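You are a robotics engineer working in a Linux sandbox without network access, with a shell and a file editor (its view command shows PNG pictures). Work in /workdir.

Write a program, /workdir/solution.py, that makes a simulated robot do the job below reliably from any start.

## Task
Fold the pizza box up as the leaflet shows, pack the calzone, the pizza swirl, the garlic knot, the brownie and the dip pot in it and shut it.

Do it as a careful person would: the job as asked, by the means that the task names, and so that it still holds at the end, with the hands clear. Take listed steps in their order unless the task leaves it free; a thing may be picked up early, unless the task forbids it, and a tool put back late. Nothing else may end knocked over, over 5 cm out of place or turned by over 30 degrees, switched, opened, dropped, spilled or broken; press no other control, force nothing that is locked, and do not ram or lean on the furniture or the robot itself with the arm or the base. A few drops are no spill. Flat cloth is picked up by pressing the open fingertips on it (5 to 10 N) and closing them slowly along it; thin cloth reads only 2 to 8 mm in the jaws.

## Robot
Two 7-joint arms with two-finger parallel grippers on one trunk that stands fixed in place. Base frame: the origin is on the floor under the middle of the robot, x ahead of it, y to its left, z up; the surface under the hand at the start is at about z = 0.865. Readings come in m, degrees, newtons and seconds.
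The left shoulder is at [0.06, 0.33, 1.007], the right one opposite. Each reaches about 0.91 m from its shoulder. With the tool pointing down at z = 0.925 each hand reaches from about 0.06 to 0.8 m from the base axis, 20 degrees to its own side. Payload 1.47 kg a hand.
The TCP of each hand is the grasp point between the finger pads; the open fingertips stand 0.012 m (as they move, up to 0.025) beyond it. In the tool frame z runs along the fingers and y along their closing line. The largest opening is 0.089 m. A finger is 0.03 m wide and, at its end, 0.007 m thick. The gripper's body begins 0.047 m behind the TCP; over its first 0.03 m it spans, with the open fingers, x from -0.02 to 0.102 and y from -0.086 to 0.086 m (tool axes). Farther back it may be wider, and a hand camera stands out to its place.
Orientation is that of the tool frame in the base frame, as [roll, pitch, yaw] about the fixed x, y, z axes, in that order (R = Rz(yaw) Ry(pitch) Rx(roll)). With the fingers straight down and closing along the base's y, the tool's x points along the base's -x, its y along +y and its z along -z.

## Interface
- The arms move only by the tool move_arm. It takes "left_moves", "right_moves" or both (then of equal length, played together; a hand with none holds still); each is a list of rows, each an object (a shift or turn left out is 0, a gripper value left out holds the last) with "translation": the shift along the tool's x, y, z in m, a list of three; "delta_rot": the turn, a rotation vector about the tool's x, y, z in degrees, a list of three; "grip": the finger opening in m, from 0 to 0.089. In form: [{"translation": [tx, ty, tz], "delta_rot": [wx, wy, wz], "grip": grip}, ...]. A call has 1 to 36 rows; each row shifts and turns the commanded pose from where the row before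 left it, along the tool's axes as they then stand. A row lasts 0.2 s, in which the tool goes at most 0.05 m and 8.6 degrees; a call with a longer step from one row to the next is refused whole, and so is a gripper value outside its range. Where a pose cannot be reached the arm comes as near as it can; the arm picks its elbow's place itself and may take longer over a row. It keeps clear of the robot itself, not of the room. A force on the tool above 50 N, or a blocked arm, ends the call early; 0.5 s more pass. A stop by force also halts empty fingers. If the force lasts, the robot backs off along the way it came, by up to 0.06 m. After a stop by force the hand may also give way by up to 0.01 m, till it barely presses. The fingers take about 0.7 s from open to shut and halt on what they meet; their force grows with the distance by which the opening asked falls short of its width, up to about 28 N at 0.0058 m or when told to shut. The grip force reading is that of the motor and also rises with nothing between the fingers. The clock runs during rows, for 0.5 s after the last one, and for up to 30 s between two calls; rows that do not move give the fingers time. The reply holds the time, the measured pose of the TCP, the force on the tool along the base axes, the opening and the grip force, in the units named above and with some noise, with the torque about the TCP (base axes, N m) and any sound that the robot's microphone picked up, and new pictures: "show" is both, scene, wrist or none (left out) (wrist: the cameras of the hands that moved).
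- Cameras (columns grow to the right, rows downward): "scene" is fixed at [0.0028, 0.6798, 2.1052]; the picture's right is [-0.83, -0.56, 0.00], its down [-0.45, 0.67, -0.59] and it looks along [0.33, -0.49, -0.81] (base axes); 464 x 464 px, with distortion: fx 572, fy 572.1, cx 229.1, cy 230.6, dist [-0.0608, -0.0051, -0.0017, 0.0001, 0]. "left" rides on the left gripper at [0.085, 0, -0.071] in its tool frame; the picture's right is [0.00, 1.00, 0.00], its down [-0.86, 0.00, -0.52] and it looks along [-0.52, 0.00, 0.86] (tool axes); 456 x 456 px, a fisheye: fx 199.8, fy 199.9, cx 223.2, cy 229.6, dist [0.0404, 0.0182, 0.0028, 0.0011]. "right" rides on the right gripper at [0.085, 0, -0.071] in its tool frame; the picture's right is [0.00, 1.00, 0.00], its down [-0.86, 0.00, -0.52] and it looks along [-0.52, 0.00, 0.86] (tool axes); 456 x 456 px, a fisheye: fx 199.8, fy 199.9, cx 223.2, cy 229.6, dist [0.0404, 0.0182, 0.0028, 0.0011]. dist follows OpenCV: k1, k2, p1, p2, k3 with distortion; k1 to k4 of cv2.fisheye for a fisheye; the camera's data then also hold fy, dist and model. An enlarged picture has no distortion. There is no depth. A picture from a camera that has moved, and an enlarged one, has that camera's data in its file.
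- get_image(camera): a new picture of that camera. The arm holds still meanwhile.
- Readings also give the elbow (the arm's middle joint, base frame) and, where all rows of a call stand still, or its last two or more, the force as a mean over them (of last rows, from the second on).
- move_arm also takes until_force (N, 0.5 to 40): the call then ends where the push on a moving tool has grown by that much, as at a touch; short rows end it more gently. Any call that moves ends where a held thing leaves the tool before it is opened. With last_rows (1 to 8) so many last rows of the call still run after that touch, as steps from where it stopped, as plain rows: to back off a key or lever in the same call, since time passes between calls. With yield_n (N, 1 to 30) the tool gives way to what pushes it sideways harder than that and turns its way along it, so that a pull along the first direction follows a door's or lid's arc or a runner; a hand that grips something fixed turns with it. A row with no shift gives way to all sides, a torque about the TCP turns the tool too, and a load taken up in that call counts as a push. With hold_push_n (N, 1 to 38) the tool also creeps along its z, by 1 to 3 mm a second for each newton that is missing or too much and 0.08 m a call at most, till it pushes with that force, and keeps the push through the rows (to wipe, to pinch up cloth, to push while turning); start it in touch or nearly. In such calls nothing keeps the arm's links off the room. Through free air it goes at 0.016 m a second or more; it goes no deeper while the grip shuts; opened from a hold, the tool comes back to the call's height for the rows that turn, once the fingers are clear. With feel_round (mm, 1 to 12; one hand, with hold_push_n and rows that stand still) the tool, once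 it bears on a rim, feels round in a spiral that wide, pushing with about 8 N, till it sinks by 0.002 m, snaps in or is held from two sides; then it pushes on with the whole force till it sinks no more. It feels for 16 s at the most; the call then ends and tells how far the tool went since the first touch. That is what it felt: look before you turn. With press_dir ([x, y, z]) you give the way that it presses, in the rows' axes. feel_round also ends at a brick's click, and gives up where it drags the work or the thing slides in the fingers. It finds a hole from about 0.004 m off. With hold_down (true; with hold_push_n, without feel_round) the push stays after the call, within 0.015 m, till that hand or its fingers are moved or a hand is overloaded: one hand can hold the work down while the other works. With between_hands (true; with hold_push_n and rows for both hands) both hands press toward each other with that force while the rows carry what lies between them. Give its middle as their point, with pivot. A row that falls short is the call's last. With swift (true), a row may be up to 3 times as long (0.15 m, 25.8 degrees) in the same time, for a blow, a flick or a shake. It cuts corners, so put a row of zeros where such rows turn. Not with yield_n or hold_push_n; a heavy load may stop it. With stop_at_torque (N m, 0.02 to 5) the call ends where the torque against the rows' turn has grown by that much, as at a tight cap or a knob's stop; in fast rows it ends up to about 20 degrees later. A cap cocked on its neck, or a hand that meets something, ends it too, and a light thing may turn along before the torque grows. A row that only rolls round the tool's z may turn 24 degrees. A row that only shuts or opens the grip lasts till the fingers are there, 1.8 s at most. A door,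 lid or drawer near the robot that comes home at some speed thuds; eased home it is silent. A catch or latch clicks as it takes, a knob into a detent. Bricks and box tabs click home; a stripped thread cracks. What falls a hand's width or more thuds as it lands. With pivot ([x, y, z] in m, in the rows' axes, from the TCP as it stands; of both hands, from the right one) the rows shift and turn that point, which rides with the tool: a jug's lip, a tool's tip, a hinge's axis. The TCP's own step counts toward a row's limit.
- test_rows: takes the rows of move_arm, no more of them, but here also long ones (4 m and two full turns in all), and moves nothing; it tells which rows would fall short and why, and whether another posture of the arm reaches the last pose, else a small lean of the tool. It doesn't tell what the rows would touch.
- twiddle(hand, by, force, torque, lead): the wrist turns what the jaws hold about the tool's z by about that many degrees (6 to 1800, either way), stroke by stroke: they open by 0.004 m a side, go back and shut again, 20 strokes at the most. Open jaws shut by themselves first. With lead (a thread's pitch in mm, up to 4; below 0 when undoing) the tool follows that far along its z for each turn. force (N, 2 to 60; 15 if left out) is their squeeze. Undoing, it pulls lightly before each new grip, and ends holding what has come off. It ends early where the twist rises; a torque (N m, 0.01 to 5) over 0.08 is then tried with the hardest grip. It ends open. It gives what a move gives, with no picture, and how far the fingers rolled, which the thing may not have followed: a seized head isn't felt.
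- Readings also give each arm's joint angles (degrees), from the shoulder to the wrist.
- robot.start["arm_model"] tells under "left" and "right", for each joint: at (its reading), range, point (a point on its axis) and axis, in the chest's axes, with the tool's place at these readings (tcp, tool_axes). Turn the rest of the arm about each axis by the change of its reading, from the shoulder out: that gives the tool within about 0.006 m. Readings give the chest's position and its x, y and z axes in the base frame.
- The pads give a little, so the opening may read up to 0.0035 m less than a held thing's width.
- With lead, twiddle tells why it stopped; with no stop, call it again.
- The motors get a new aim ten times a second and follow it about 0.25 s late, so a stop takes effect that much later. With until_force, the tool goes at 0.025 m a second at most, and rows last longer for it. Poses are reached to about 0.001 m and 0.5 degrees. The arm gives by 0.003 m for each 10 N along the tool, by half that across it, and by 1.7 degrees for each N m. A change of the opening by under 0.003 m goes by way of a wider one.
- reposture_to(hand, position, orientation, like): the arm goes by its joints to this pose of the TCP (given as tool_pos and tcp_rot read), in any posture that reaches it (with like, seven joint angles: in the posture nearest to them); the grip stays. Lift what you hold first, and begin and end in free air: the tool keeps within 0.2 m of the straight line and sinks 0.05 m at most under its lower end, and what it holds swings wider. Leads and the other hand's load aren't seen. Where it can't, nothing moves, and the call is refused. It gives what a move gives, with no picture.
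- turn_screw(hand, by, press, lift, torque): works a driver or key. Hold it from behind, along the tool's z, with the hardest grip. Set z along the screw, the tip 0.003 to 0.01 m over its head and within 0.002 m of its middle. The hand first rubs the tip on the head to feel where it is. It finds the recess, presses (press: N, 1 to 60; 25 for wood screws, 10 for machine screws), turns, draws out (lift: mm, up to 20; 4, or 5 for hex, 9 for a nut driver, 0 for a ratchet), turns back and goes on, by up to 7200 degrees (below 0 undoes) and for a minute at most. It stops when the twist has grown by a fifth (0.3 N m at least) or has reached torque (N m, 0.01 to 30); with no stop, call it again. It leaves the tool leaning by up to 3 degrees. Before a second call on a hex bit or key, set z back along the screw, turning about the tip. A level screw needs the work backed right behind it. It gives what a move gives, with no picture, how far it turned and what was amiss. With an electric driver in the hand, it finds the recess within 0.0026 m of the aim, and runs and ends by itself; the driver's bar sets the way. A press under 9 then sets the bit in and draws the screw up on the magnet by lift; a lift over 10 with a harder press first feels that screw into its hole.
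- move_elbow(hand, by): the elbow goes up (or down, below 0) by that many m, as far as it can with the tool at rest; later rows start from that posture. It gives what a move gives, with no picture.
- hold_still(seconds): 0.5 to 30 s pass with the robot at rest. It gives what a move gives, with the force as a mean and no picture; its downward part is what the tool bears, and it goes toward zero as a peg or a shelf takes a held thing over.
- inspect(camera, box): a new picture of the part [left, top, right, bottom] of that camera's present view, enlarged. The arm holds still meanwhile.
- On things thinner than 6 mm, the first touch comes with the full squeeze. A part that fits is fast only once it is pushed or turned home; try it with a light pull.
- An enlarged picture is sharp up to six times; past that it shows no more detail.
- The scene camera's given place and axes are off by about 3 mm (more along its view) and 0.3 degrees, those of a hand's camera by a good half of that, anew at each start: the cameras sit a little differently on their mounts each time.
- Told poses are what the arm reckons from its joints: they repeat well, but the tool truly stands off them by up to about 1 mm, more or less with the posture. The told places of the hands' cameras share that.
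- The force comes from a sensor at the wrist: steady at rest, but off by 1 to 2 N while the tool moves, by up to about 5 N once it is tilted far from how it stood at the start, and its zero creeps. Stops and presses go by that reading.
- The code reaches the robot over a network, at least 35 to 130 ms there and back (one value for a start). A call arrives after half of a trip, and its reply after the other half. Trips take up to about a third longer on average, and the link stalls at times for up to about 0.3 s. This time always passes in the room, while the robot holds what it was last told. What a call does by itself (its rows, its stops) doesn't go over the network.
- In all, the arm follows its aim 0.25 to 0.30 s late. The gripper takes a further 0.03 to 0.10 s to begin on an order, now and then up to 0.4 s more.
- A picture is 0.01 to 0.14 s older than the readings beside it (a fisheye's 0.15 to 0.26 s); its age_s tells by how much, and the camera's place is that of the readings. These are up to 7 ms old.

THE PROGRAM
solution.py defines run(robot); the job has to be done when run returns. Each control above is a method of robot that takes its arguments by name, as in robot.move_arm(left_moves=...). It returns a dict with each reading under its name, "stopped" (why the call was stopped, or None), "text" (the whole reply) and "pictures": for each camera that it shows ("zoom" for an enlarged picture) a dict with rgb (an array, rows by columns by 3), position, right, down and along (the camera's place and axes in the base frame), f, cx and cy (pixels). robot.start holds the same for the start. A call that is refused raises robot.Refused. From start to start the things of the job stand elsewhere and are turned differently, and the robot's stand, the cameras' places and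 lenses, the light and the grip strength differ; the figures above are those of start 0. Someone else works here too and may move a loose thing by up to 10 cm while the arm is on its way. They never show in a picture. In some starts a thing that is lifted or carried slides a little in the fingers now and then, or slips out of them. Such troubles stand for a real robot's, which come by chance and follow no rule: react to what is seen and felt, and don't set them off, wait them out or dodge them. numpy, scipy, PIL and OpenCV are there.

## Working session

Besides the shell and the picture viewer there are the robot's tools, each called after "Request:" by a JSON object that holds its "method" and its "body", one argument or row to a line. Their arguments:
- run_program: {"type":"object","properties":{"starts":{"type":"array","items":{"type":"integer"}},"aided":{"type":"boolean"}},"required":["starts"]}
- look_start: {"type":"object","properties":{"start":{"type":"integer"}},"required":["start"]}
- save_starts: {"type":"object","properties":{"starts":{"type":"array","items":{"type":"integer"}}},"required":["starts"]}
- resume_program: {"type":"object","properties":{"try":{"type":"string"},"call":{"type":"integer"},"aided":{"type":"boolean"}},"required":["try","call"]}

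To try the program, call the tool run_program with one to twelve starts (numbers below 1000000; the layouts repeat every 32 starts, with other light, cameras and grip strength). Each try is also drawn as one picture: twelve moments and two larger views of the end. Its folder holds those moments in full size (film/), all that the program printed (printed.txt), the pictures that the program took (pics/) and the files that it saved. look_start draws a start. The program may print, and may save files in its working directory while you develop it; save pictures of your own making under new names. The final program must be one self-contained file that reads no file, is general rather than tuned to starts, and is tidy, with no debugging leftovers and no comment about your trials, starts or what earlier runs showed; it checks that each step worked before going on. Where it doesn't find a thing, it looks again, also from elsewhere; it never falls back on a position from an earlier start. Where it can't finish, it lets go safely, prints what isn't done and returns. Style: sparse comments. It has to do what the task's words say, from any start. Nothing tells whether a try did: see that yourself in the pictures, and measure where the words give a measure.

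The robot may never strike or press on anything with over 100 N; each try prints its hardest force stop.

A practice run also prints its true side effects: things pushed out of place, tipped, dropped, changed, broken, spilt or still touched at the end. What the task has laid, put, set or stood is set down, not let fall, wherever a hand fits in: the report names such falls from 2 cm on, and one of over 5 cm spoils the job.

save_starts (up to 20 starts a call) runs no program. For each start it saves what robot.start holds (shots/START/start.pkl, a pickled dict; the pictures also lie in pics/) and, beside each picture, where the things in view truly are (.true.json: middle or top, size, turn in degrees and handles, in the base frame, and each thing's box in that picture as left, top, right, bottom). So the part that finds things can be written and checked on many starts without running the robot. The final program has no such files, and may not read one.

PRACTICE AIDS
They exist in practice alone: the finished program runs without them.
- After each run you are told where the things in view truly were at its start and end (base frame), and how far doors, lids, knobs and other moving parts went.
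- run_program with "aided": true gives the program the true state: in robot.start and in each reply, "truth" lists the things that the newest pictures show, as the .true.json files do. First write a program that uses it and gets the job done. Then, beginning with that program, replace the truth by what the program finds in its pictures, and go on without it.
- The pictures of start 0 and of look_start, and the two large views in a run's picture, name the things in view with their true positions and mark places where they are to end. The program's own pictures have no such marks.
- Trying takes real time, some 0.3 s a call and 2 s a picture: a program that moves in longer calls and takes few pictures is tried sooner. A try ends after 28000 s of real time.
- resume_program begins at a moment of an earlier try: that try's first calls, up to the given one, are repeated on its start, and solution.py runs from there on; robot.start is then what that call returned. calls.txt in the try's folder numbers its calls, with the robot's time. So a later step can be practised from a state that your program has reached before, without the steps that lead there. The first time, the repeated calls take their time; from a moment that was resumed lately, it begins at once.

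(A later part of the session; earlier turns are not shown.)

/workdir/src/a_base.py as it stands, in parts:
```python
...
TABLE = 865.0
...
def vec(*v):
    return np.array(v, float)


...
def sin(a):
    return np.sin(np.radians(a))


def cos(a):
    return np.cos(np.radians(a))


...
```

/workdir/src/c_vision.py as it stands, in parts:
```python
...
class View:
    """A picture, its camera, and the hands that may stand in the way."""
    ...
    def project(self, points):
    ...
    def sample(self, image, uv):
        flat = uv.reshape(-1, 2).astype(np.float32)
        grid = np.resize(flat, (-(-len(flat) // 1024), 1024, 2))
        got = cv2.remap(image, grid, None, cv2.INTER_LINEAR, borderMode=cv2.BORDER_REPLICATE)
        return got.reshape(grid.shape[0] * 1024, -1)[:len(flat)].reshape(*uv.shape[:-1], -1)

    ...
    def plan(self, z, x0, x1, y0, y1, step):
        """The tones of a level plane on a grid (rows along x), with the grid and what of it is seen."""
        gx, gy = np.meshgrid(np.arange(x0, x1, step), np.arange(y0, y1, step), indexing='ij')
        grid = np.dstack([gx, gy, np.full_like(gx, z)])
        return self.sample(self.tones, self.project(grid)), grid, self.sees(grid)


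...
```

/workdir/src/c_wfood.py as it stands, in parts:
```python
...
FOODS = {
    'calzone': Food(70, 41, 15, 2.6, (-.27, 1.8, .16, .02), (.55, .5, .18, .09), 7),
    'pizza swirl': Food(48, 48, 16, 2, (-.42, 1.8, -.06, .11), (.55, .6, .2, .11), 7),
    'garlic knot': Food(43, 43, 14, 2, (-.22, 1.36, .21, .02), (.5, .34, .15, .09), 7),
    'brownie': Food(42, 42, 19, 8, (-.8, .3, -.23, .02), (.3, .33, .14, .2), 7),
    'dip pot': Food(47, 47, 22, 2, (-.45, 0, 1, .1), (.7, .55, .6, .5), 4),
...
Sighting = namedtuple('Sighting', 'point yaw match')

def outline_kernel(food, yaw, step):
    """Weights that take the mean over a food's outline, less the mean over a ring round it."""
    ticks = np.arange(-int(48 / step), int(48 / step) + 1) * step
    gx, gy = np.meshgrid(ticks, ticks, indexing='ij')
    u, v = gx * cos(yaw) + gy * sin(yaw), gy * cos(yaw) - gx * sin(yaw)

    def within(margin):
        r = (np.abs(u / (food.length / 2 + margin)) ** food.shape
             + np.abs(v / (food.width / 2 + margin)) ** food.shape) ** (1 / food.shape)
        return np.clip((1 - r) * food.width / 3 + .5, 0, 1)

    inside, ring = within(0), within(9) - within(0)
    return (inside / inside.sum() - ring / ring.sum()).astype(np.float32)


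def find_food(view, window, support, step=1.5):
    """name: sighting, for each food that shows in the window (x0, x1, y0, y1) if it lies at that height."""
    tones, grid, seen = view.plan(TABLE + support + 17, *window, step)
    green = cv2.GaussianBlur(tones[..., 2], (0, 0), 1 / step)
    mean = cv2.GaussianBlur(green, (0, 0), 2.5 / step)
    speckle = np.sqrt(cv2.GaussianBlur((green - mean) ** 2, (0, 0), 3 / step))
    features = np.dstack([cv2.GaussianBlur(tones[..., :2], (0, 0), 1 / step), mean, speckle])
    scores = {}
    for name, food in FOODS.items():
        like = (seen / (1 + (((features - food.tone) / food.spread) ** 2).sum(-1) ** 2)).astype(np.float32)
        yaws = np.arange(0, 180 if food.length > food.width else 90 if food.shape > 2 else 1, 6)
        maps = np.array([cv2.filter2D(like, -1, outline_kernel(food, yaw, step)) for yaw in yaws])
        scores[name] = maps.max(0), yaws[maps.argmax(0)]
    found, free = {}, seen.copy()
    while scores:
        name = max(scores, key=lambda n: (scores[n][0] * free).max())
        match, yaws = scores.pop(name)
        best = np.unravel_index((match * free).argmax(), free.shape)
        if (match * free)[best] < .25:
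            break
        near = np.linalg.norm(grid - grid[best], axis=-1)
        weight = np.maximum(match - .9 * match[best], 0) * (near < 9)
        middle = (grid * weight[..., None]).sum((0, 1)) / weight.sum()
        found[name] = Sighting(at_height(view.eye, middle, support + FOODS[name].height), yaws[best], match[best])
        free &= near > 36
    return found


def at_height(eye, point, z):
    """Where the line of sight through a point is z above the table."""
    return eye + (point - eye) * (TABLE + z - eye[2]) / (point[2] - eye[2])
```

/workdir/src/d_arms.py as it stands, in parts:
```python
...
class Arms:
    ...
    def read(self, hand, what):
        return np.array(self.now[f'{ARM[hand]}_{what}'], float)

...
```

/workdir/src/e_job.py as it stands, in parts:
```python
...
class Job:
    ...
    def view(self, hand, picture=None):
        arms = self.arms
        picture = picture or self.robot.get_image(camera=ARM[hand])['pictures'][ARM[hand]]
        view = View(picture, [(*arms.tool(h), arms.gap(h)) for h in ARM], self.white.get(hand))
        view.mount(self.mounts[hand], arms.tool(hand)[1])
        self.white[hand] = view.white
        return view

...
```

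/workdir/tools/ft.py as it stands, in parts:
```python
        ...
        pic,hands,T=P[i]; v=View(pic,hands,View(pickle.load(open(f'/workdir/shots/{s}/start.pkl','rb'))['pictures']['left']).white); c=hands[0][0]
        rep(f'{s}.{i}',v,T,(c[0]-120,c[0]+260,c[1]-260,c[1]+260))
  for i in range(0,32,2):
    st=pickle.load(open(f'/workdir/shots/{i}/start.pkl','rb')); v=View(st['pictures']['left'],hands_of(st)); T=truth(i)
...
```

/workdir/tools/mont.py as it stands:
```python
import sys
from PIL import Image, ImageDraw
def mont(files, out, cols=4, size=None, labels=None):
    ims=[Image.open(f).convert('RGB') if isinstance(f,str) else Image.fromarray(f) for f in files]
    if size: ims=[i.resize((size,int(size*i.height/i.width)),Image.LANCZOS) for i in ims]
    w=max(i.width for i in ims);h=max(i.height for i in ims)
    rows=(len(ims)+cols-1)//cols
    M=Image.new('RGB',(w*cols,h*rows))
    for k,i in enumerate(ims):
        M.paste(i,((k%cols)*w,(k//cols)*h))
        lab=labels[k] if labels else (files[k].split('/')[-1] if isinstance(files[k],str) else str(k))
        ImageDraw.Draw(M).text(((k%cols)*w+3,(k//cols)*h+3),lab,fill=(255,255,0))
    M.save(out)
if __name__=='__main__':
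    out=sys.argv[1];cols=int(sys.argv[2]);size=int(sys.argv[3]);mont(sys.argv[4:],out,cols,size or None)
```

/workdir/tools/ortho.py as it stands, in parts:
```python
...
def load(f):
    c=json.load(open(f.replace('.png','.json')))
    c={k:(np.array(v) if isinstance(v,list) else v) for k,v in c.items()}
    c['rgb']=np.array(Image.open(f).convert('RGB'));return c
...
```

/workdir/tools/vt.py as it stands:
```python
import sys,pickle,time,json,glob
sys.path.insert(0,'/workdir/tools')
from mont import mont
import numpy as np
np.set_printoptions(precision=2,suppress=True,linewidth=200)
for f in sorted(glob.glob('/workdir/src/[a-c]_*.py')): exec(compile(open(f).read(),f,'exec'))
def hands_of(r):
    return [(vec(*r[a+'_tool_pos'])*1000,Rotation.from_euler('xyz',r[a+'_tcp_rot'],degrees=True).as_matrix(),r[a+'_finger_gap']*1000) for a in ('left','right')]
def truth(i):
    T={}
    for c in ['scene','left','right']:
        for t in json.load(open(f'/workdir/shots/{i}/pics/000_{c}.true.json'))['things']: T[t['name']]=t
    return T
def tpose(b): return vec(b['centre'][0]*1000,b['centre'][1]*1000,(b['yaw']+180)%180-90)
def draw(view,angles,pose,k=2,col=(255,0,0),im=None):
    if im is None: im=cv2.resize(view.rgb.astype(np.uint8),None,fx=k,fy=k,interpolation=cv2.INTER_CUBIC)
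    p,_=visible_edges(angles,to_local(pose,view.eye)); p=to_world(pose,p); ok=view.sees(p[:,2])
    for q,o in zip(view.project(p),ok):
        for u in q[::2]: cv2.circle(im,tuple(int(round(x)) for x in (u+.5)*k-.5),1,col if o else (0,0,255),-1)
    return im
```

```bash
cd /workdir && cat > /tmp/m.py <<'E'
exec(open('/workdir/tools/vt.py').read())
ims=[]
for s,i in ((10,0),(10,1),(13,0),(18,1),(7,0)):
    pic,hands,T=pickle.load(open(f'/workdir/runs/041_start{s}/food.pkl','rb'))[i]
    v=View(pic,hands,View(pickle.load(open(f'/workdir/shots/{s}/start.pkl','rb'))['pictures']['left']).white)
    c=vec(*T['brownie']['centre'])*1000
    t,g,seen=v.plan(895,c[0]-70,c[0]+70,c[1]-70,c[1]+70,.6)
    rgb=v.sample(v.rgb,v.project(g))
    t=cv2.GaussianBlur(t,(0,0),2)
    G=lambda a:np.dstack([np.clip(a,0,255)]*3)
    ims.append(np.vstack([np.clip(rgb*2,0,255)[...,::-1],G((t[...,0]+1.1)*300),G(t[...,1]*200),G((t[...,2]+.35)*800)]))
h=min(i.shape[0] for i in ims)
cv2.imwrite('/workdir/view/m.png',np.hstack([i[:h] for i in ims]).astype(np.uint8))
E
python3 /tmp/m.py
```

```text
(no output)
```

View /workdir/view/m.png

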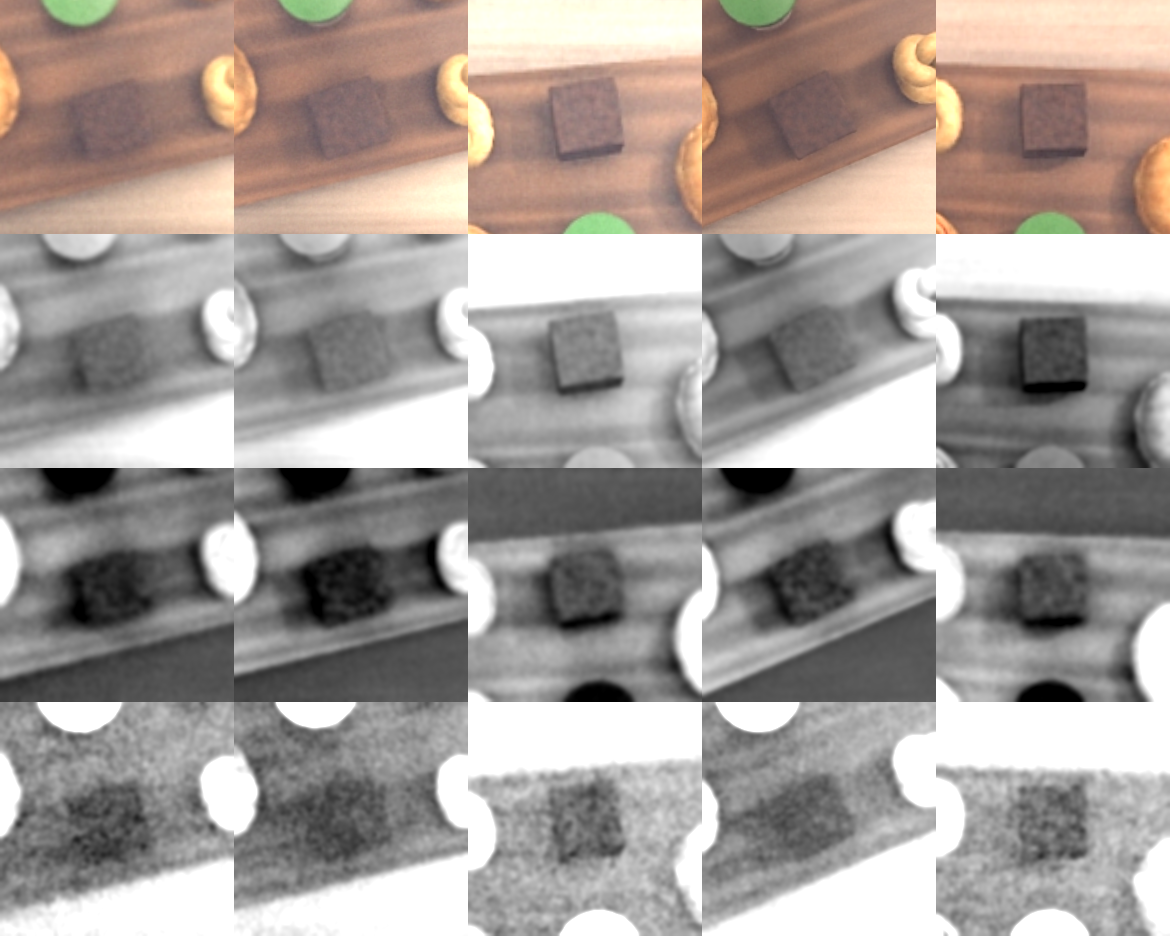

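```bash
cd /workdir && sed -i "s/(-.8, .3, -.23, .02), (.3, .33, .14, .2)/(-.85, 0, -.25, .02), (.45, .68, .16, .2)/; s/(-.42, 1.8, -.06, .11), (.55, .6, .2, .11)/(-.42, 1.8, -.06, .1), (.55, .6, .19, .12)/" src/c_wfood.py && python3 tools/ft.py | sed 's/gar.*bro/bro/; s/dip.*//' | paste - - | cut -c1-200
```

```text
0.0 cal 0.60(-0,3)1° piz 0.74(1,2) bro 0.37(7,0)1° 	0.1 cal 0.56(-0,2)1° piz 0.75(0,2) bro 0.40(1,0)1° 
0.8 cal 0.54(-0,3)-5° piz 0.76(0,3) bro 0.42(1,1)1° 	4.0 cal 0.72(2,2)0° piz 0.71(2,1) bro 0.42(3,-0)6° 
4.1 cal 0.62(1,1)0° piz 0.75(1,1) bro 0.44(3,1)0° 	4.8 cal 0.35(159,131)-12° piz --- bro 0.38(6,-0)0° 
7.0 cal 0.65(-1,2)-2° piz 0.69(0,3) bro 0.40(5,-1)4° 	7.1 cal 0.60(-1,1)-2° piz 0.67(0,4) bro 0.41(1,0)-2° 
7.8 cal 0.54(-1,1)-2° piz 0.68(-0,3) bro 0.45(5,-1)-2° 	10.0 cal 0.74(2,-2)0° piz 0.60(1,-2) bro 0.36(1,-2)-6° 
10.1 cal 0.61(1,-2)6° piz 0.67(-1,-1) bro 0.36(-0,-1)-6° 	10.8 cal --- piz --- bro 0.36(4,-1)0° 
13.0 cal 0.69(-1,4)3° piz 0.76(-0,1) bro 0.42(-113,-239)-15° 	13.1 cal 0.63(-1,5)-3° piz 0.74(-0,1) bro 0.42(-84,-75)-9° 
13.8 cal 0.62(-1,6)-3° piz 0.72(0,1) bro 0.45(-79,108)-33° 	18.0 cal 0.76(0,-4)3° piz 0.65(-1,-3) bro 0.45(-0,-6)-3° 
18.1 cal 0.70(2,-4)3° piz 0.73(-2,-3) bro 0.45(-1,-6)-3° 	18.8 cal 0.28(139,134)-87° piz --- bro 0.38(5,-3)3° 
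S0 cal 0.65(-7,0)1° piz 0.64(-5,-0) bro 0.49(-5,-5)1° 	S2 cal 0.66(-0,4)-1° piz --- bro 0.48(3,4)-1° 
S4 cal 0.73(-6,-3)-6° piz --- bro 0.46(-10,-5)-6° 	S6 cal 0.80(-4,1)-1° piz 0.54(-2,0) bro 0.41(-173,-139)-7° 
S8 cal 0.77(-1,0)1° piz 0.63(0,0) bro 0.48(-172,-120)13° 	S10 cal 0.75(-5,2)0° piz 0.45(-5,2) bro 0.44(-10,3)-6° 
S12 cal 0.74(-3,6)-1° piz 0.30(-0,6) bro 0.49(-4,4)-1° 	S14 cal 0.72(-4,5)1° piz 0.55(-1,4) bro 0.47(-4,-1)1° 
S16 cal 0.67(-2,2)2° piz --- bro 0.43(-115,-143)8° 	S18 cal 0.78(-0,0)-3° piz 0.54(-0,1) bro 0.54(-177,-200)-27° 
S20 cal 0.71(-3,0)-2° piz 0.36(-2,-1) bro 0.46(-5,3)-2° 	S22 cal 0.70(-2,5)-4° piz 0.45(-1,4) bro 0.48(1,1)2° 
S24 cal 0.71(-3,5)1° piz 0.51(-0,4) bro 0.43(1,6)1° 	S26 cal 0.72(-4,6)1° piz 0.35(-2,6) bro 0.45(-3,6)1° 
S28 cal 0.70(-4,6)-1° piz 0.45(-1,4) bro 0.51(-4,3)-1° 	S30 cal 0.66(-5,4)4° piz --- bro 0.43(-8,1)-2° 
```

```bash
cd /workdir && cat > /tmp/o.py <<'E'
exec(open('/workdir/tools/vt.py').read())
L=pickle.load(open('/workdir/dev/layouts.pkl','rb')); D=[]; step=2
def add(v,T,f,wt):
    c=vec(*T['brownie']['centre'])*1000
    if c[2]>900: return
    tones,grid,seen=v.plan(896,f+5,f+260,c[1]-150,c[1]+150,step)
    d=np.linalg.norm(grid[...,:2]-c[:2],axis=-1)
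    if not seen[d<33].all(): return
    F=np.dstack([cv2.GaussianBlur(tones[...,:2],(0,0),1/step),cv2.GaussianBlur(tones[...,2],(0,0),2.5/step)])
    D.append((F,seen,d,outline_kernel(FOODS['brownie'],T['brownie']['yaw'],step),wt,grid[...,:2]-c[:2]))
for s in (0,4,7,10,13,18):
    w=View(pickle.load(open(f'/workdir/shots/{s}/start.pkl','rb'))['pictures']['left']).white
    for i,(pic,hands,T) in enumerate(pickle.load(open(f'/workdir/runs/041_start{s}/food.pkl','rb'))):
        if i in(0,1,8): add(View(pic,hands,w),T,L[s][1],1)
for i in range(32):
    st=pickle.load(open(f'/workdir/shots/{i}/start.pkl','rb')); add(View(st['pictures']['left'],hands_of(st)),truth(i),L[i][1],.5)
print(len(D))
def ev(p,show=False):
    o=[]
    for F,seen,d,K,wt,e in D:
        like=(seen/(1+(((F-p[:3])/p[3:])**2).sum(-1)**2)).astype(np.float32); m=cv2.filter2D(like,-1,K)*seen
        b=np.unravel_index((m*(d<12)).argmax(),d.shape)
        o.append((m[b],m[d>20].max(),d[b],wt))
    o=np.array(o); mg=o[:,0]-o[:,1]
    if show: print('true',np.percentile(o[:,0],[0,10,50]),'false',np.percentile(o[:,1],[50,90,100]),'margin',np.sort(mg)[:4],'err',np.percentile(o[o[:,3]==1,2],[50,90,100]))
    return np.sort(mg)[:8].mean()-.015*o[o[:,3]==1,2].mean()
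p=vec(-.8,.25,-.23,.33,.4,.14); best=ev(p,True); rng=np.random.default_rng(0)
for k in range(250):
    q=p+rng.normal(size=6)*vec(.05,.05,.02,.05,.05,.02); s=ev(q)
    if s>best: p,best=q,s
print(p); ev(p,True)
E
python3 /tmp/o.py
```

```text
50
true [0.36 0.45 0.55] false [0.34 0.41 0.47] margin [-0.05  0.    0.05  0.07] err [2.24 4.04 5.  ]
[-0.72  0.34 -0.26  0.24  0.37  0.08]
true [0.28 0.37 0.58] false [0.27 0.33 0.46] margin [0.05 0.12 0.15 0.16] err [2.24 4.04 5.  ]
```

```bash
cd /workdir && cat > /tmp/o2.py <<'E'
src=open('/tmp/o.py').read().split('def ev')[0].replace("outline_kernel(FOODS['brownie'],T['brownie']['yaw'],step)","T['brownie']['yaw']")
exec(src)
ticks=np.arange(-20,21)*step; gx,gy=np.meshgrid(ticks,ticks,indexing='ij')
def side(yaw,w):
    u,v=gx*cos(yaw)+gy*sin(yaw),gy*cos(yaw)-gx*sin(yaw)
    k=(u-21)*np.exp(-((u-21)/w)**2/2)*np.clip((19-abs(v))/2,0,1)
    return (np.maximum(k,0)/np.maximum(k,0).sum()-np.maximum(-k,0)/np.maximum(-k,0).sum()).astype(np.float32)
def ev(p,wts,w,a,show=True):
    o=[]
    for F,seen,d,yaw,wt,e in D:
        like=(seen/(1+(((F-p[:3])/p[3:])**2).sum(-1)**2)).astype(np.float32)
        c=(F@wts).astype(np.float32); M=[]
        for y in(yaw,yaw+30,yaw+60):
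            K=outline_kernel(FOODS['brownie'],y,step); ins=cv2.filter2D(like,-1,np.maximum(K,0))
            S=np.array([cv2.filter2D(c,-1,side(y+90*k,w)) for k in range(4)])
            S=np.maximum(S,0); S=S/(S+a)
            M.append(ins*(S.prod(0))**.25*seen)
        m=np.max(M,0)
        b=np.unravel_index((m*(d<12)).argmax(),d.shape)
        o.append((m[b],m[d>20].max(),d[b],wt))
    o=np.array(o); mg=o[:,0]-o[:,1]
    print(wts,w,a,'true',np.percentile(o[:,0],[0,10,50]),'false',np.percentile(o[:,1],[50,90,100]),'margin',np.sort(mg)[:4],'err',np.percentile(o[o[:,3]==1,2],[50,90,100]))
for wts in((0,1,0),(1,1,2),(0,1,4),(-1,1,3)):
  for w in(2,3.5):
    ev(vec(-.8,.2,-.24,.45,.6,.16),vec(*wts),w,.1)
E
python3 /tmp/o2.py
```

```text
50
[0. 1. 0.] 2 0.1 true [0.46 0.52 0.59] false [0.34 0.44 0.48] margin [0.12 0.14 0.14 0.14] err [6.04 7.28 8.06]
[0. 1. 0.] 3.5 0.1 true [0.52 0.59 0.66] false [0.41 0.53 0.55] margin [0.11 0.11 0.12 0.13] err [7.21 8.06 8.25]
[1. 1. 2.] 2 0.1 true [0.55 0.62 0.68] false [0.43 0.53 0.56] margin [0.13 0.14 0.15 0.16] err [5.39 7.51 8.06]
[1. 1. 2.] 3.5 0.1 true [0.58 0.68 0.74] false [0.51 0.62 0.65] margin [0.1  0.12 0.13 0.13] err [6.4  8.06 8.25]
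[0. 1. 4.] 2 0.1 true [0.55 0.64 0.69] false [0.43 0.5  0.55] margin [0.15 0.17 0.17 0.18] err [5.39 6.53 7.  ]
[0. 1. 4.] 3.5 0.1 true [0.59 0.7  0.75] false [0.5  0.6  0.65] margin [0.12 0.12 0.13 0.14] err [5.39 8.06 8.06]
[-1.  1.  3.] 2 0.1 true [0.52 0.55 0.64] false [0.36 0.43 0.46] margin [0.17 0.17 0.17 0.19] err [5.39 7.   7.28]
[-1.  1.  3.] 3.5 0.1 true [0.56 0.63 0.7 ] false [0.44 0.53 0.56] margin [0.13 0.15 0.16 0.16] err [5.52 7.   8.06]
```

```bash
cd /workdir && python3 - <<'E'
s=open('/tmp/o2.py').read()
s=s.replace("np.maximum(K,0))","K)").split('for wts in')[0]
s+="""
for p in (vec(-.8,.25,-.23,.33,.4,.14),vec(-.77,.25,-.25,.3,.42,.11),vec(-.8,.2,-.25,.35,.48,.12)):
  for wts in((0,1,4),(-1,1,3)):
    ev(p,vec(*wts),2,.08)
"""
open('/tmp/o3.py','w').write(s)
E
python3 /tmp/o3.py
```

```text
50
[0. 1. 4.] 2 0.08 true [0.23 0.3  0.41] false [0.19 0.25 0.28] margin [-0.01  0.03  0.03  0.04] err [4.74 6.16 7.  ]
[-1.  1.  3.] 2 0.08 true [0.21 0.25 0.4 ] false [0.16 0.22 0.24] margin [0.01 0.01 0.04 0.05] err [5.   6.16 7.  ]
[0. 1. 4.] 2 0.08 true [0.25 0.31 0.42] false [0.16 0.24 0.27] margin [0.03 0.08 0.09 0.09] err [4.24 6.08 7.  ]
[-1.  1.  3.] 2 0.08 true [0.24 0.28 0.39] false [0.14 0.21 0.24] margin [0.04 0.08 0.09 0.09] err [5.   6.08 7.  ]
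[0. 1. 4.] 2 0.08 true [0.26 0.31 0.41] false [0.17 0.23 0.27] margin [0.04 0.06 0.07 0.08] err [5.   6.08 7.  ]
[-1.  1.  3.] 2 0.08 true [0.25 0.28 0.39] false [0.14 0.2  0.23] margin [0.05 0.06 0.08 0.08] err [5.   6.08 7.  ]
```

```bash
cd /workdir && python3 - <<'E'
p='src/c_wfood.py'; s=open(p).read()
a=s.index("def outline_kernel"); b=s.index("def find_food")
s=s[:a]+'''def outline_score(like, food, yaw, step):
    """How well each place fits a food: alike inside its outline, and less so past each of its four sides."""
    ticks = np.arange(-int(44 / step), int(44 / step) + 1) * step
    gx, gy = np.meshgrid(ticks, ticks, indexing='ij')
    u, v = (gx * cos(yaw) + gy * sin(yaw)) / food.length, (gy * cos(yaw) - gx * sin(yaw)) / food.width
    out = ((np.abs(u) ** food.shape + np.abs(v) ** food.shape) ** (1 / food.shape) - .5) * food.width
    slope = -out * np.exp(-(out / 3.5) ** 2)

    def mean(weights):
        return cv2.filter2D(like, -1, (weights / np.maximum(weights, 0).sum()).astype(np.float32))

    score = mean(1. * (out < -2))
    for side in (u > abs(v), -u > abs(v), v > abs(u), -v > abs(u)):
        inner, outer = np.maximum(slope, 0) * side, np.maximum(-slope, 0) * side
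        drop = np.maximum(mean(inner / inner.sum() - outer / outer.sum()), 0)
        score *= (drop / (drop + .15)) ** .25
    return score


'''+s[b:]
s=s.replace("cv2.filter2D(like, -1, outline_kernel(food, yaw, step))","outline_score(like, food, yaw, step)")
s=s.replace("(-.85, 0, -.25, .02), (.45, .68, .16, .2)","(-.8, .15, -.26, .02), (.45, .62, .13, .2)").replace("else 1, 6)","else 1, 9)")
open(p,'w').write(s)
p='tools/ft.py'; s=open(p).read()
s=s.replace("(c[0]-120,c[0]+260","(pickle.load(open('/workdir/dev/layouts.pkl','rb'))[s][1],c[0]+260").replace("f[1]-20","f[1]").replace("range(0,32,2)","range(0,32,4)")
open(p,'w').write(s)
E
python3 tools/ft.py | cut -c1-200
```

```text
0.0 cal 0.48(-0,4)16° piz 0.71(1,2) gar 0.74(0,3) bro 0.64(0,0)-2° dip 0.83(0,0) 0.8s
0.1 cal 0.42(-0,4)25° piz 0.72(0,2) gar 0.69(-1,2) bro 0.69(0,0)-2° dip 0.83(-1,0) 0.8s
0.8 cal 0.40(-0,4)25° piz 0.73(0,3) gar 0.60(-2,1) bro 0.68(1,0)-2° dip 0.84(-1,0) 0.8s
4.0 cal 0.69(2,1)3° piz 0.68(2,1) gar 0.70(2,3) bro 0.64(3,1)3° dip 0.70(3,0) 0.8s
4.1 cal 0.55(1,0)3° piz 0.72(1,1) gar 0.68(2,4) bro 0.66(2,2)-6° dip 0.80(2,0) 0.8s
4.8 cal 0.32(160,127)-24° piz --- gar 0.63(1,3) bro 0.66(3,0)-6° dip 0.82(2,0) 1.2s
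7.0 cal 0.56(-1,2)-2° piz 0.67(0,3) gar 0.76(-1,3) bro 0.61(-0,-0)-2° dip 0.83(-1,1) 0.8s
7.1 cal 0.48(-1,1)-11° piz 0.65(0,4) gar 0.72(-1,3) bro 0.66(-0,0)-2° dip 0.82(-2,0) 0.8s
7.8 cal 0.40(-0,2)-20° piz 0.66(-0,3) gar 0.70(-0,2) bro 0.68(1,-1)-2° dip 0.84(-1,-0) 0.8s
10.0 cal 0.69(2,-2)0° piz 0.55(1,-2) gar 0.73(1,-2) bro 0.56(1,-0)-18° dip 0.76(2,-3) 0.8s
10.1 cal 0.54(1,-2)0° piz 0.62(-1,-1) gar 0.62(0,-0) bro 0.55(-2,1)-18° dip 0.80(-1,-1) 0.8s
10.8 cal --- piz --- gar 0.51(1,-0) bro 0.59(2,-1)0° dip 0.81(1,-1) 1.2s
13.0 cal 0.62(-1,4)0° piz 0.74(-0,1) gar 0.76(-2,0) bro 0.63(4,-2)0° dip 0.84(-1,1) 0.8s
13.1 cal 0.53(-1,6)-9° piz 0.72(-0,1) gar 0.76(-3,0) bro 0.61(2,-1)0° dip 0.83(-1,1) 0.8s
13.8 cal 0.51(-1,6)-18° piz 0.71(0,1) gar 0.71(-3,-2) bro 0.61(4,-1)-36° dip 0.84(-0,1) 0.8s
18.0 cal 0.72(0,-4)0° piz 0.61(-1,-4) gar 0.74(-0,-2) bro 0.65(0,-6)0° dip 0.81(0,-5) 0.7s
18.1 cal 0.64(2,-4)0° piz 0.70(-2,-3) gar 0.70(-1,-2) bro 0.65(-1,-7)0° dip 0.83(-1,-5) 0.7s
18.8 cal --- piz --- gar 0.66(-1,-4) bro 0.60(5,-5)-18° dip 0.82(-1,-5) 1.1s
S0 cal 0.55(-7,1)7° piz 0.62(-6,0) gar 0.77(-3,-0) bro 0.70(-5,-5)-2° dip 0.83(-4,-3) 0.9s
S4 cal 0.73(-6,-3)-6° piz 0.26(-4,-1) gar 0.73(-3,-1) bro 0.63(-8,-5)-24° dip 0.83(-2,-4) 0.9s
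S8 cal 0.76(-1,0)-5° piz 0.63(-0,0) gar 0.77(-0,1) bro 0.65(-2,-0)-5° dip 0.83(2,-1) 0.8s
S12 cal 0.72(-3,6)-1° piz 0.30(-2,8) gar 0.74(1,3) bro 0.66(-3,3)-1° dip 0.82(1,2) 0.9s
S16 cal 0.68(-2,3)-1° piz --- gar 0.64(2,2) bro 0.44(-1,-1)-1° dip 0.83(-0,-0) 0.9s
S20 cal 0.72(-3,0)-2° piz 0.38(-3,1) gar 0.74(-2,-1) bro 0.61(-4,2)-2° dip 0.82(0,-0) 0.9s
S24 cal 0.69(-3,5)1° piz 0.52(-1,4) gar 0.71(0,3) bro 0.57(0,5)1° dip 0.82(-1,3) 0.9s
S28 cal 0.64(-4,6)-1° piz 0.46(-1,4) gar 0.80(-0,4) bro 0.68(-4,3)-1° dip 0.81(-2,2) 0.9s
```

```bash
cd /workdir && python3 - <<'E'
p='src/c_wfood.py'; s=open(p).read()
a=s.index("def outline_score"); b=s.index("def at_height")
s=s[:a]+'''def beyond_outline(food, yaw, dx, dy):
    """About how far points lie outside a food's outline, and past which of its four sides."""
    u, v = (dx * cos(yaw) + dy * sin(yaw)) / food.length, (dy * cos(yaw) - dx * sin(yaw)) / food.width
    out = ((np.abs(u) ** food.shape + np.abs(v) ** food.shape) ** (1 / food.shape) - .5) * food.width
    return out, 2 * (u > v) + (u > -v)


def outline_score(like, food, yaw, step):
    """How well each place fits a food: alike inside its outline, and less so past each side."""
    ticks = np.arange(-int(44 / step), int(44 / step) + 1) * step
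    out, sides = beyond_outline(food, yaw, ticks[:, None], ticks)
    slope = -out * np.exp(-(out / 3.5) ** 2)
    score = cv2.filter2D(like, -1, (out < -2) / (out < -2).sum())
    for side in range(4):
        inner, outer = np.maximum(slope, 0) * (sides == side), np.maximum(-slope, 0) * (sides == side)
        drop = np.maximum(cv2.filter2D(like, -1, inner / inner.sum() - outer / outer.sum()), 0)
        score *= (drop / (drop + .15)) ** .25
    return score


def fit_outline(like, grid, food, middle, yaws):
    """The middle and yaw, near a rough middle, that part the food best from what is round it."""
    near = np.linalg.norm(grid - middle, axis=-1) < food.length / 2 + 22
    like, (dx, dy, _) = like[near], (grid[near] - middle).T

    def contrast(x, y, yaw):
        out = beyond_outline(food, yaw, dx - x, dy - y)[0]
        inside = np.clip(.5 - out / 3, 0, 1)
        ring = np.clip(.5 - (out - 8) / 3, 0, 1) - inside
        return like @ (inside / inside.sum() - ring / ring.sum())

    best = max(((0, 0, yaw) for yaw in yaws), key=lambda p: contrast(*p))
    for size in (2, 2, 1, 1, .5):
        steps = np.stack(np.meshgrid(*[(0, -size, size)] * 3), -1).reshape(-1, 3) * (1, 1, 3)
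        best = max(best + steps, key=lambda p: contrast(*p))
    return middle + (*best[:2], 0), best[2]


def find_food(view, window, support, step=1.5):
    """name: sighting, for each food that shows in the window (x0, x1, y0, y1) if it lies at that height."""
    tones, grid, seen = view.plan(TABLE + support + 17, *window, step)
    tones = cv2.GaussianBlur(tones, (0, 0), 1 / step)
    green = cv2.GaussianBlur(tones[..., 2], (0, 0), 2.5 / step)
    speckle = np.sqrt(cv2.GaussianBlur((tones[..., 2] - green) ** 2, (0, 0), 3 / step))
    features = np.dstack([tones[..., :2], green, speckle])
    fits = {}
    for name, food in FOODS.items():
        like = seen / (1 + (((features - food.tone) / food.spread) ** 2).sum(-1) ** 2)
        yaws = range(0, 180 if food.length > food.width else 90 if food.shape > 2 else 1, 15)
        fits[name] = np.max([outline_score(like.astype(np.float32), food, yaw, step) for yaw in yaws], 0), like, yaws
    found, free = {}, seen.copy()
    while fits:
        name = max(fits, key=lambda n: (fits[n][0] * free).max())
        score, like, yaws = fits.pop(name)
        best = np.unravel_index((score * free).argmax(), free.shape)
        if (score * free)[best] < .36:
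            break
        middle, yaw = fit_outline(like, grid, FOODS[name], grid[best], yaws)
        found[name] = Sighting(at_height(view.eye, middle, support + FOODS[name].height), yaw, score[best])
        free &= np.linalg.norm(grid - middle, axis=-1) > 36
    return found


'''+s[b:]
s=s.replace("(-.27, 1.8, .16, .02), (.55, .5, .18, .09)","(-.3, 1.72, .15, .02), (.6, .62, .2, .09)").replace("(-.8, .15, -.26, .02), (.45, .62, .13, .2)","(-.76, .2, -.26, .02), (.38, .52, .12, .2)")
open(p,'w').write(s)
E
python3 tools/ft.py | cut -c1-200
```

```text
0.0 cal 0.59(1,2)-0° piz 0.71(1,2) gar 0.74(1,2) bro 0.68(-1,0)2° dip 0.83(0,0) 0.6s
0.1 cal 0.52(0,1)-0° piz 0.72(0,2) gar 0.70(0,2) bro 0.74(-0,1)2° dip 0.84(-1,1) 0.6s
0.8 cal 0.49(0,1)-0° piz 0.73(0,3) gar 0.60(-1,1) bro 0.73(0,1)2° dip 0.84(-0,0) 0.6s
4.0 cal 0.70(3,2)2° piz 0.68(2,1) gar 0.70(2,3) bro 0.61(3,2)0° dip 0.70(3,0) 0.6s
4.1 cal 0.62(2,1)2° piz 0.72(1,1) gar 0.68(2,3) bro 0.63(2,3)0° dip 0.80(2,0) 0.6s
4.8 cal 0.52(149,-33)-30° piz --- gar 0.63(1,2) bro 0.71(2,1)2° dip 0.82(2,0) 0.9s
7.0 cal 0.65(-1,1)1° piz 0.67(-0,3) gar 0.76(-1,3) bro 0.60(-1,1)2° dip 0.83(-1,1) 0.6s
7.1 cal 0.58(-0,-0)-2° piz 0.65(-0,4) gar 0.72(-1,3) bro 0.64(-0,1)-2° dip 0.82(-2,0) 0.6s
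7.8 cal 0.49(-0,-1)-2° piz 0.66(-0,4) gar 0.70(-0,2) bro 0.70(1,-0)-2° dip 0.84(-1,-0) 0.6s
10.0 cal 0.76(2,-2)2° piz 0.55(1,-2) gar 0.73(1,-2) bro 0.59(0,2)-8° dip 0.76(2,-3) 0.6s
10.1 cal 0.69(2,-1)3° piz 0.62(-1,-1) gar 0.62(0,-1) bro 0.59(-1,2)-6° dip 0.80(-0,-1) 0.6s
10.8 cal --- piz --- gar 0.51(1,-0) bro 0.68(1,-0)0° dip 0.81(0,-2) 0.8s
13.0 cal 0.70(-0,4)0° piz 0.74(0,1) gar 0.76(-2,0) bro 0.64(5,0)0° dip 0.84(-0,1) 0.6s
13.1 cal 0.63(-1,4)-2° piz 0.72(-0,1) gar 0.76(-3,0) bro 0.65(-2,1)0° dip 0.83(-1,2) 0.6s
13.8 cal 0.61(-0,4)-2° piz 0.71(1,1) gar 0.71(-3,-2) bro 0.67(-2,-0)0° dip 0.84(0,1) 0.6s
18.0 cal 0.77(0,-4)0° piz 0.61(-1,-3) gar 0.74(-0,-2) bro 0.68(-1,-3)-3° dip 0.81(0,-5) 0.6s
18.1 cal 0.72(1,-4)3° piz 0.70(-2,-3) gar 0.70(-1,-2) bro 0.67(-2,-3)-3° dip 0.83(-1,-5) 0.6s
18.8 cal 0.47(140,-59)-26° piz --- gar 0.66(-1,-3) bro 0.66(0,-4)3° dip 0.82(-1,-5) 0.9s
S0 cal 0.65(-7,-0)-0° piz 0.62(-5,-0) gar 0.77(-3,-0) bro 0.73(-5,-4)-0° dip 0.83(-5,-3) 0.7s
S4 cal 0.73(-6,-3)-4° piz --- gar 0.73(-3,-1) bro 0.64(-4,-3)-6° dip 0.83(-2,-4) 0.7s
S8 cal 0.76(-0,0)-0° piz 0.63(0,0) gar 0.77(0,1) bro 0.66(-3,1)-4° dip 0.83(2,-1) 0.7s
S12 cal 0.74(-3,5)-1° piz --- gar 0.74(1,3) bro 0.65(-3,4)-1° dip 0.82(1,2) 0.7s
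S16 cal 0.67(-2,2)0° piz --- gar 0.64(1,2) bro 0.37(-1,-1)0° dip 0.83(-0,-0) 0.7s
S20 cal 0.71(-3,-0)-4° piz 0.39(-2,-1) gar 0.74(-2,-1) bro 0.58(-4,3)-2° dip 0.82(0,-0) 0.7s
S24 cal 0.70(-3,5)1° piz 0.52(-1,3) gar 0.71(0,3) bro 0.57(1,5)1° dip 0.82(-1,3) 0.7s
S28 cal 0.72(-4,6)0° piz 0.46(-1,4) gar 0.80(0,4) bro 0.68(-4,3)-1° dip 0.81(-2,3) 0.7s
```

```bash
cd /workdir
ls dev; sed -n '/^def run/,$p' runs/035_start0/solution.py; cut -c1-170 runs/035_start0/printed.txt | head -30
```

```text
e1.py
e2.py
e3.py
f1.py
hook.py
layouts.pkl
lib0.py
lib1.py
steps.py
def run(robot):
    b=Bot(robot,(A(416,-167,865),rot(Z,4)))
    shut(b)
#3 t393 wall l (-88,45,31) e(0,0,1) F(0,0,0) g10 Ls90 Rs90 LF90 fw90 wt84 iw96 Rw88 fl50 box1,-0,1 y4 t0 d338(52) ry-342
#4 t396 behind r (327,-33,96) e(1,-1,1) F(0,1,0) g0 Ls90 Rs90 LF90 fw90 wt84 iw96 Rw88 fl50 box1,-0,1 y4 t0 d312(52) ry-334
#5 t400 up r (125,-31,204) e(1,1,0) F(0,0,0) g0 Ls90 LF90 fw90 wt84 iw96 lid7 Lw88 Rw88 fl50 box1,-0,1 y4 t0 d252(55) ry-333
#6 t403 66 r (52,-34,179) e(0,1,0) F(1,0,1) g0 Ls90 LF90 fw90 wt84 iw96 lid23 Lw88 Rw88 fl50 box1,-0,1 y4 t0 d189(55) ry-330
#7 t404 48 r (14,-34,156) e(0,1,1) F(1,0,0) g0 Ls90 LF90 fw90 wt84 iw96 lid41 Lw88 Rw88 fl50 box1,-0,1 y4 t0 d161(55) ry-330
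#8 t406 30 r (-12,-35,126) e(2,0,5) F(2,0,7) g0 Ls90 LF90 fw90 wt84 iw96 lid57 Lw109 Rw88 fl-11 box-1,-1,1 y3 t0 d150(55) ry-330
#9 t409 slide r (63,-34,77) e(3,1,9) F(0,0,14) g0 Ls90 LF90 RB89 fw90 wt84 iw96 bw84 lid68 Rw88 box-0,-1,1 y3 t0 d204(55) ry-330
   snap 10 Ls90 LF90 RB89 fw90 wt84 iw96 bw84 lid68 Rw88 box-0,-1,0 y3 t0 d204(55) ry-330
#12 t419 ready l (-134,35,76) e(1,0,0) F(0,0,0) g0 LF90 RB90 fw89 wt84 iw95 bw90 lid69 Rw88 fl-5 box2,-0,0 y2 t0 d220(52) ry-330
#13 t420 -104 l (-119,35,76) e(0,0,1) F(0,0,0) g0 LF90 RB90 fw89 wt84 iw95 bw90 lid69 Rw88 fl-5 box2,-0,0 y2 t0 d216(52) ry-330
#14 t422 -97 l (-111,35,69) e(1,0,0) F(0,0,0) g0 LF90 RB90 fw89 wt84 iw95 bw90 lid69 Rw88 fl-5 box2,-0,0 y2 t0 d212(54) ry-330
#15 t423 -88 l (-104,35,61) e(-1,0,1) F(-3,0,1) g0 LF90 RB89 fw89 wt84 iw95 bw87 lid73 Rw88 fl-5 box4,-0,0 y1 t0 d209(54) ry-330
#16 t424 -76 l (-91,35,53) e(0,0,0) F(-3,1,1) g0 LF90 RB89 fw89 wt84 iw95 bw86 lid78 Rw88 fl-15 box14,-3,0 y-1 t0 d200(54) ry-330
#17 t426 out r (32,-34,77) e(1,1,1) F(2,0,2) g0 Rs90 LF90 RB90 fw89 wt84 iw95 lid74 Rw88 fl-18 box15,-5,0 y-3 t0 d177(55) ry-330
#18 t427 12 r (30,-34,71) e(1,1,3) F(1,0,4) g0 Rs90 LF90 RB90 fw89 wt84 iw95 lid77 Rw88 fl-31 box15,-5,0 y-3 t0 d176(55) ry-330
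#19 t428 6 r (29,-34,64) e(1,1,3) F(1,0,6) g0 Rs90 LF90 RB90 fw89 wt84 iw95 lid82 Rw88 fl-44 box16,-5,0 y-3 t0 d174(54) ry-330
#20 t430 0 r (29,-34,57) e(2,1,5) F(1,0,8) g0 Rs90 LF90 RB90 fw89 wt84 iw95 lid87 Rw88 fl-54 box16,-5,0 y-3 t0 d173(54) ry-330
#21 t431 L off l (-145,34,118) e(0,0,1) F(0,0,0) g0 Rs90 RB90 fw89 wt84 iw95 bw90 lid88 Rw88 fl-10 box16,-5,0 y-3 t0 d192(52) ry-330
#22 t432 press r (27,-34,53) e(1,1,3) F(0,0,4) g0 Rs90 RB90 wt84 iw95 bw90 lid89 Lw88 Rw88 fl-10 box16,-5,0 y-3 t0 d191(52) ry-330
#24 t444 R off r (35,-34,112) e(0,1,0) F(0,0,0) g0 Rs90 RB89 fw89 wt84 bw83 lid64 Lw88 Rw88 fl-9 box16,-5,0 y-4 t0 d211(52) ry-330
   snap 27 Rs90 RB89 fw89 wt84 bw83 lid64 Lw88 Rw88 fl-9 box16,-5,0 y-4 t0 d211(52) ry-330
   snap 28 Rs90 RB89 fw89 wt84 bw83 lid64 Lw88 Rw88 fl-9 box16,-5,0 y-4 t0 d211(52) ry-330
```

```bash
cd /workdir && cut -c1-170 runs/037_start0/printed.txt | head -24; sed -n '/^def run/,$p' runs/036_start0/solution.py | head -12;  cut -c1-170 runs/036_start0/printed.txt | head -8
```

```text
#2 t406 back r (168,-20,177) e(1,0,0) F(0,0,1) g0 Ls90 Rs90 LF90 LB90 fw90 wt84 lid20 Lw88 Rw88 fl50 box0,0,1 y4 t0 d282(55) ry-338
#4 t418 ready l (-106,0,28) e(1,0,0) F(0,-1,0) g70 Ls90 Rs90 LF90 fw89 wt84 bw59 lid20 Lw88 Rw88 fl50 box1,-0,0 y4 t0 d187(40) ry-338
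#5 t420 70 r (73,-20,149) e(0,0,-1) F(0,0,0) g0 Ls90 Rs90 LF90 fw89 wt84 bw85 lid27 Lw88 Rw88 fl50 box1,-0,1 y4 t0 d175(42) ry-330
#6 t422 down r (39,-21,92) e(1,-1,0) F(0,0,2) g0 Rs90 LF90 RB90 fw89 wt84 bw90 lid59 Lw88 Rw88 fl50 box1,-0,0 y4 t0 d142(42) ry-330
#7 t424 slide r (60,-21,70) e(0,-1,1) F(-1,0,2) g0 Rs90 LF90 LB90 RB90 fw89 wt84 bw90 lid68 Rw88 fl50 box1,-0,0 y4 t0 d144(42) ry-330
   snap 9 Rs90 LF90 LB90 RB90 fw89 wt84 bw90 lid68 Rw88 fl50 box1,-0,0 y4 t0 d144(42) ry-330
#10 t426 raise l (-140,0,78) e(0,0,0) F(0,0,0) g70 Rs90 LF90 LB90 RB90 fw89 wt84 bw90 lid69 Rw88 fl50 box1,-0,0 y4 t0 d103(42) ry-330
#11 t427 -108 l (-122,0,77) e(1,0,0) F(0,0,0) g70 Rs90 LF90 LB90 RB90 fw89 wt84 bw90 lid69 Rw88 fl50 box1,-0,0 y4 t0 d97(42) ry-330
#12 t429 -104 l (-118,0,75) e(1,0,0) F(0,-1,0) g70 Rs90 LF90 LB90 RB90 fw89 wt84 bw90 lid69 Rw88 fl50 box1,-0,0 y4 t0 d96(42) ry-330
#13 t430 -97 l (-111,0,68) e(1,0,0) F(-2,-1,0) g70 Rs90 LF90 LB90 RB90 fw89 wt84 bw90 lid69 Rw88 fl64 box1,1,0 y4 t0 d95(42) ry-330
#14 t431 -88 l (-102,0,60) e(1,0,0) F(-3,-1,0) g70 Rs90 LF90 LB90 RB90 fw89 wt84 bw90 lid69 Rw88 fl81 box1,1,0 y4 t0 d95(42) ry-330
#15 t432 -76 l (-90,0,52) e(1,0,0) F(-3,0,0) g70 Rs90 LF90 LB90 RB90 fw89 wt84 bw90 lid70 Rw88 fl100 box1,1,0 y4 t0 d96(42) ry-330
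#16 t434 out r (34,-21,81) e(2,-1,4) F(4,0,6) g0 Rs90 LF90 RB90 fw89 wt84 bw90 lid68 Lw88 Rw88 fl92 box4,1,0 y4 t0 d87(42) ry-330
#17 t435 12 r (31,-21,74) e(2,-1,5) F(2,0,9) g0 Rs90 LF90 RB90 fw89 wt84 bw90 lid74 Lw88 Rw88 fl100 box4,1,0 y4 t0 d85(42) ry-330
#18 t436 6 r (29,-21,63) e(2,-1,3) F(3,1,6) g0 Rs90 LF90 RB90 fw89 wt84 bw90 lid81 Lw88 Rw88 fl99 box4,1,0 y4 t0 d83(42) ry-330
#19 t438 0 r (29,-21,56) e(2,-1,4) F(3,-1,6) g0 Rs90 LF90 RB89 fw89 wt84 bw87 lid90 Lw88 Rw88 fl89 box4,1,0 y4 t0 d82(42) ry-330
#20 t440 L off l (-143,0,114) e(1,0,0) F(0,0,0) g70 Rs90 LB89 RB89 fw89 wt84 bw87 lid93 Lw88 Rw88 fl87 box3,1,0 y4 t0 d100(52) ry-330
#21 t441 press r (27,-20,51) e(1,0,1) F(0,0,2) g0 Rs90 LB89 RB89 fw89 wt84 bw87 lid93 Lw88 Rw88 fl87 box3,1,0 y4 t0 d100(52) ry-330
#23 t452 R off r (35,-20,112) e(0,0,0) F(0,0,0) g0 Rs90 LF90 LB89 RB89 fw89 wt84 bw87 lid93 Rw88 fl86 box3,1,0 y4 t0 d107(42) ry-330
   snap 25 Rs90 LF90 RB89 fw89 wt84 iw95 bw87 lid93 Rw88 fl86 box3,1,0 y4 t0 d107(42) ry-330
   snap 26 Rs90 LF90 RB89 fw89 wt84 iw95 bw87 lid93 Rw88 fl86 box3,1,0 y4 t0 d107(42) ry-330
def run(robot):
    b=Bot(robot,(A(417,-167,865),rot(Z,4)))
    wall=lambda z,g,n=1: b.at((-88.2,45+(z-30)*.7,z),att(270,0,35),g,n=n)
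    R=att(-180,0,-10); y=-35
    top=lambda t,d,n=2: b.at((91.6-d*cos(t)+1.5*sin(t),y,50.2+d*sin(t)+1.5*cos(t)),R,0,(-15.2,0,0),n)
    RL=att(0,-10,20)
    E=lambda x,z,n=3: b.at((x,35,z),RL,0,(-15.2,0,0),n)
    b.go(L,wall(30,30,3),wall(65,30,3),b.at((-150,90,80),att(270,0,25),0),b.at((-150,70,80),att(0,-5,25),0),E(-135,78),log='ready')
    b.go(R_,top(42,130),top(36,115),top(30,95),log='down')
    b.go(R_,top(25,70,3),top(21,50,3),log='slide'); b.snap(L,P=(-80,0,70),size=250)
    for x,z in((-108,80),(-104,78),(-97,71),(-88,63),(-76,55)): b.go(L,E(x,z),log=x)
    b.go(R_,top(24,70,3),top(18,80,3),log='out')
#3 t415 ready l (-150,34,74) e(0,-1,-2) F(0,-1,0) g0 Ls90 RB89 fw89 wt84 iw95 lid29 Lw88 Rw88 fl50 box-45,4,0 y-5 t0 d204(55) ry-330
#4 t417 down r (26,-36,99) e(0,-1,0) F(1,0,0) g0 Ls90 RB89 fw89 wt84 iw95 bw73 lid26 Lw88 Rw88 box-95,21,0 y-14 t0 d219(54) ry-330
#5 t418 slide r (62,-35,70) e(1,0,0) F(0,0,0) g0 Ls90 Rs90 fw89 wt84 iw95 bw63 lid23 Lw88 Rw88 box-104,26,1 y-16 t0 d223(52) ry-330
   snap 6 Ls90 Rs90 fw89 wt84 iw95 bw63 lid23 Lw88 Rw88 box-104,26,1 y-16 t0 d223(52) ry-330
#7 t420 -108 l (-123,34,76) e(0,0,-2) F(0,0,0) g0 Ls90 Rs90 fw89 wt84 iw95 bw63 lid23 Lw88 Rw88 box-104,26,1 y-16 t0 d217(52) ry-330
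#8 t421 -104 l (-118,34,74) e(1,0,-2) F(0,0,0) g0 Ls90 Rs90 fw89 wt84 iw95 bw63 lid23 Lw88 Rw88 box-104,26,1 y-16 t0 d216(52) ry-330
#9 t422 -97 l (-111,34,67) e(1,0,-1) F(0,0,0) g0 Ls90 Rs90 fw89 wt84 iw95 bw63 lid23 Lw88 Rw88 box-104,26,1 y-16 t0 d211(54) ry-330
#10 t423 -88 l (-102,35,59) e(1,0,-2) F(-1,0,0) g0 Ls90 Rs90 LB90 fw89 wt84 iw95 bw63 lid23 Rw88 box-104,26,1 y-16 t0 d207(54) ry-330
```

```bash
cd /workdir && sed -n '/^def shut/,/^def run/p' runs/035_start0/solution.py | head -20
```

```text
def shut(b,a0=30):
    wall=lambda z,g,n=1: b.at((-88.2,45+(z-30)*.7,z),att(270,0,35),g,n=n)
    R=att(-180,0,-10); y=-35
    hook=lambda a,d=0,n=2: b.at(lidpt(a,220.4,-1.5,y)+A(d,0,0),att(-180,-8*(90-a)/60,-10),0,(-15.2,0,-18),n)
    b.move({L:b.over(L,wall(80,30),150),R_:b.over(R_,b.at((250,y,200),R,0),200)})
    b.go(L,wall(30,30,3),wall(30,0,3),log='wall')
    b.go(R_,*b.over(R_,hook(a0,25),200),log='behind')
    b.go(R_,*[hook(a) for a in range(a0,89,8)],log='up')
    top=lambda t,d,n=2: b.at((91.6-d*cos(t)+1.5*sin(t),y,50.2+d*sin(t)+1.5*cos(t)),R,0,(-15.2,0,0),n)
    for tt in((88,80,72,66),(60,54,48),(42,36,30)):
        b.go(R_,*[top(t,140) for t in tt],log=tt[-1])
    b.go(R_,top(25,100,3),top(22,70,3),top(19,50,3),log='slide'); b.snap(L,P=(-80,0,70),size=250)
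    RL=att(0,-10,20)
    E=lambda x,z,n=3: b.at((x,35,z),RL,0,(-15.2,0,0),n)
    b.go(L,wall(30,30,3),wall(90,30,3),b.at((-135,90,100),att(270,0,25),0),b.at((-140,70,100),att(0,-5,25),0),E(-120,78),log='ready')
    for x,z in((-104,78),(-97,71),(-88,63),(-76,55)): b.go(L,E(x,z),log=x)
    b.go(R_,top(24,70,3),top(18,80,3),log='out')
    for t in(12,6,0): b.go(R_,top(t,80,3),log=t)
    b.go(L,E(-110,60),E(-130,120),log='L off')
    b.go(R_,top(-1.5,80,3),log='press'); b.r.hold_still(seconds=8)
```

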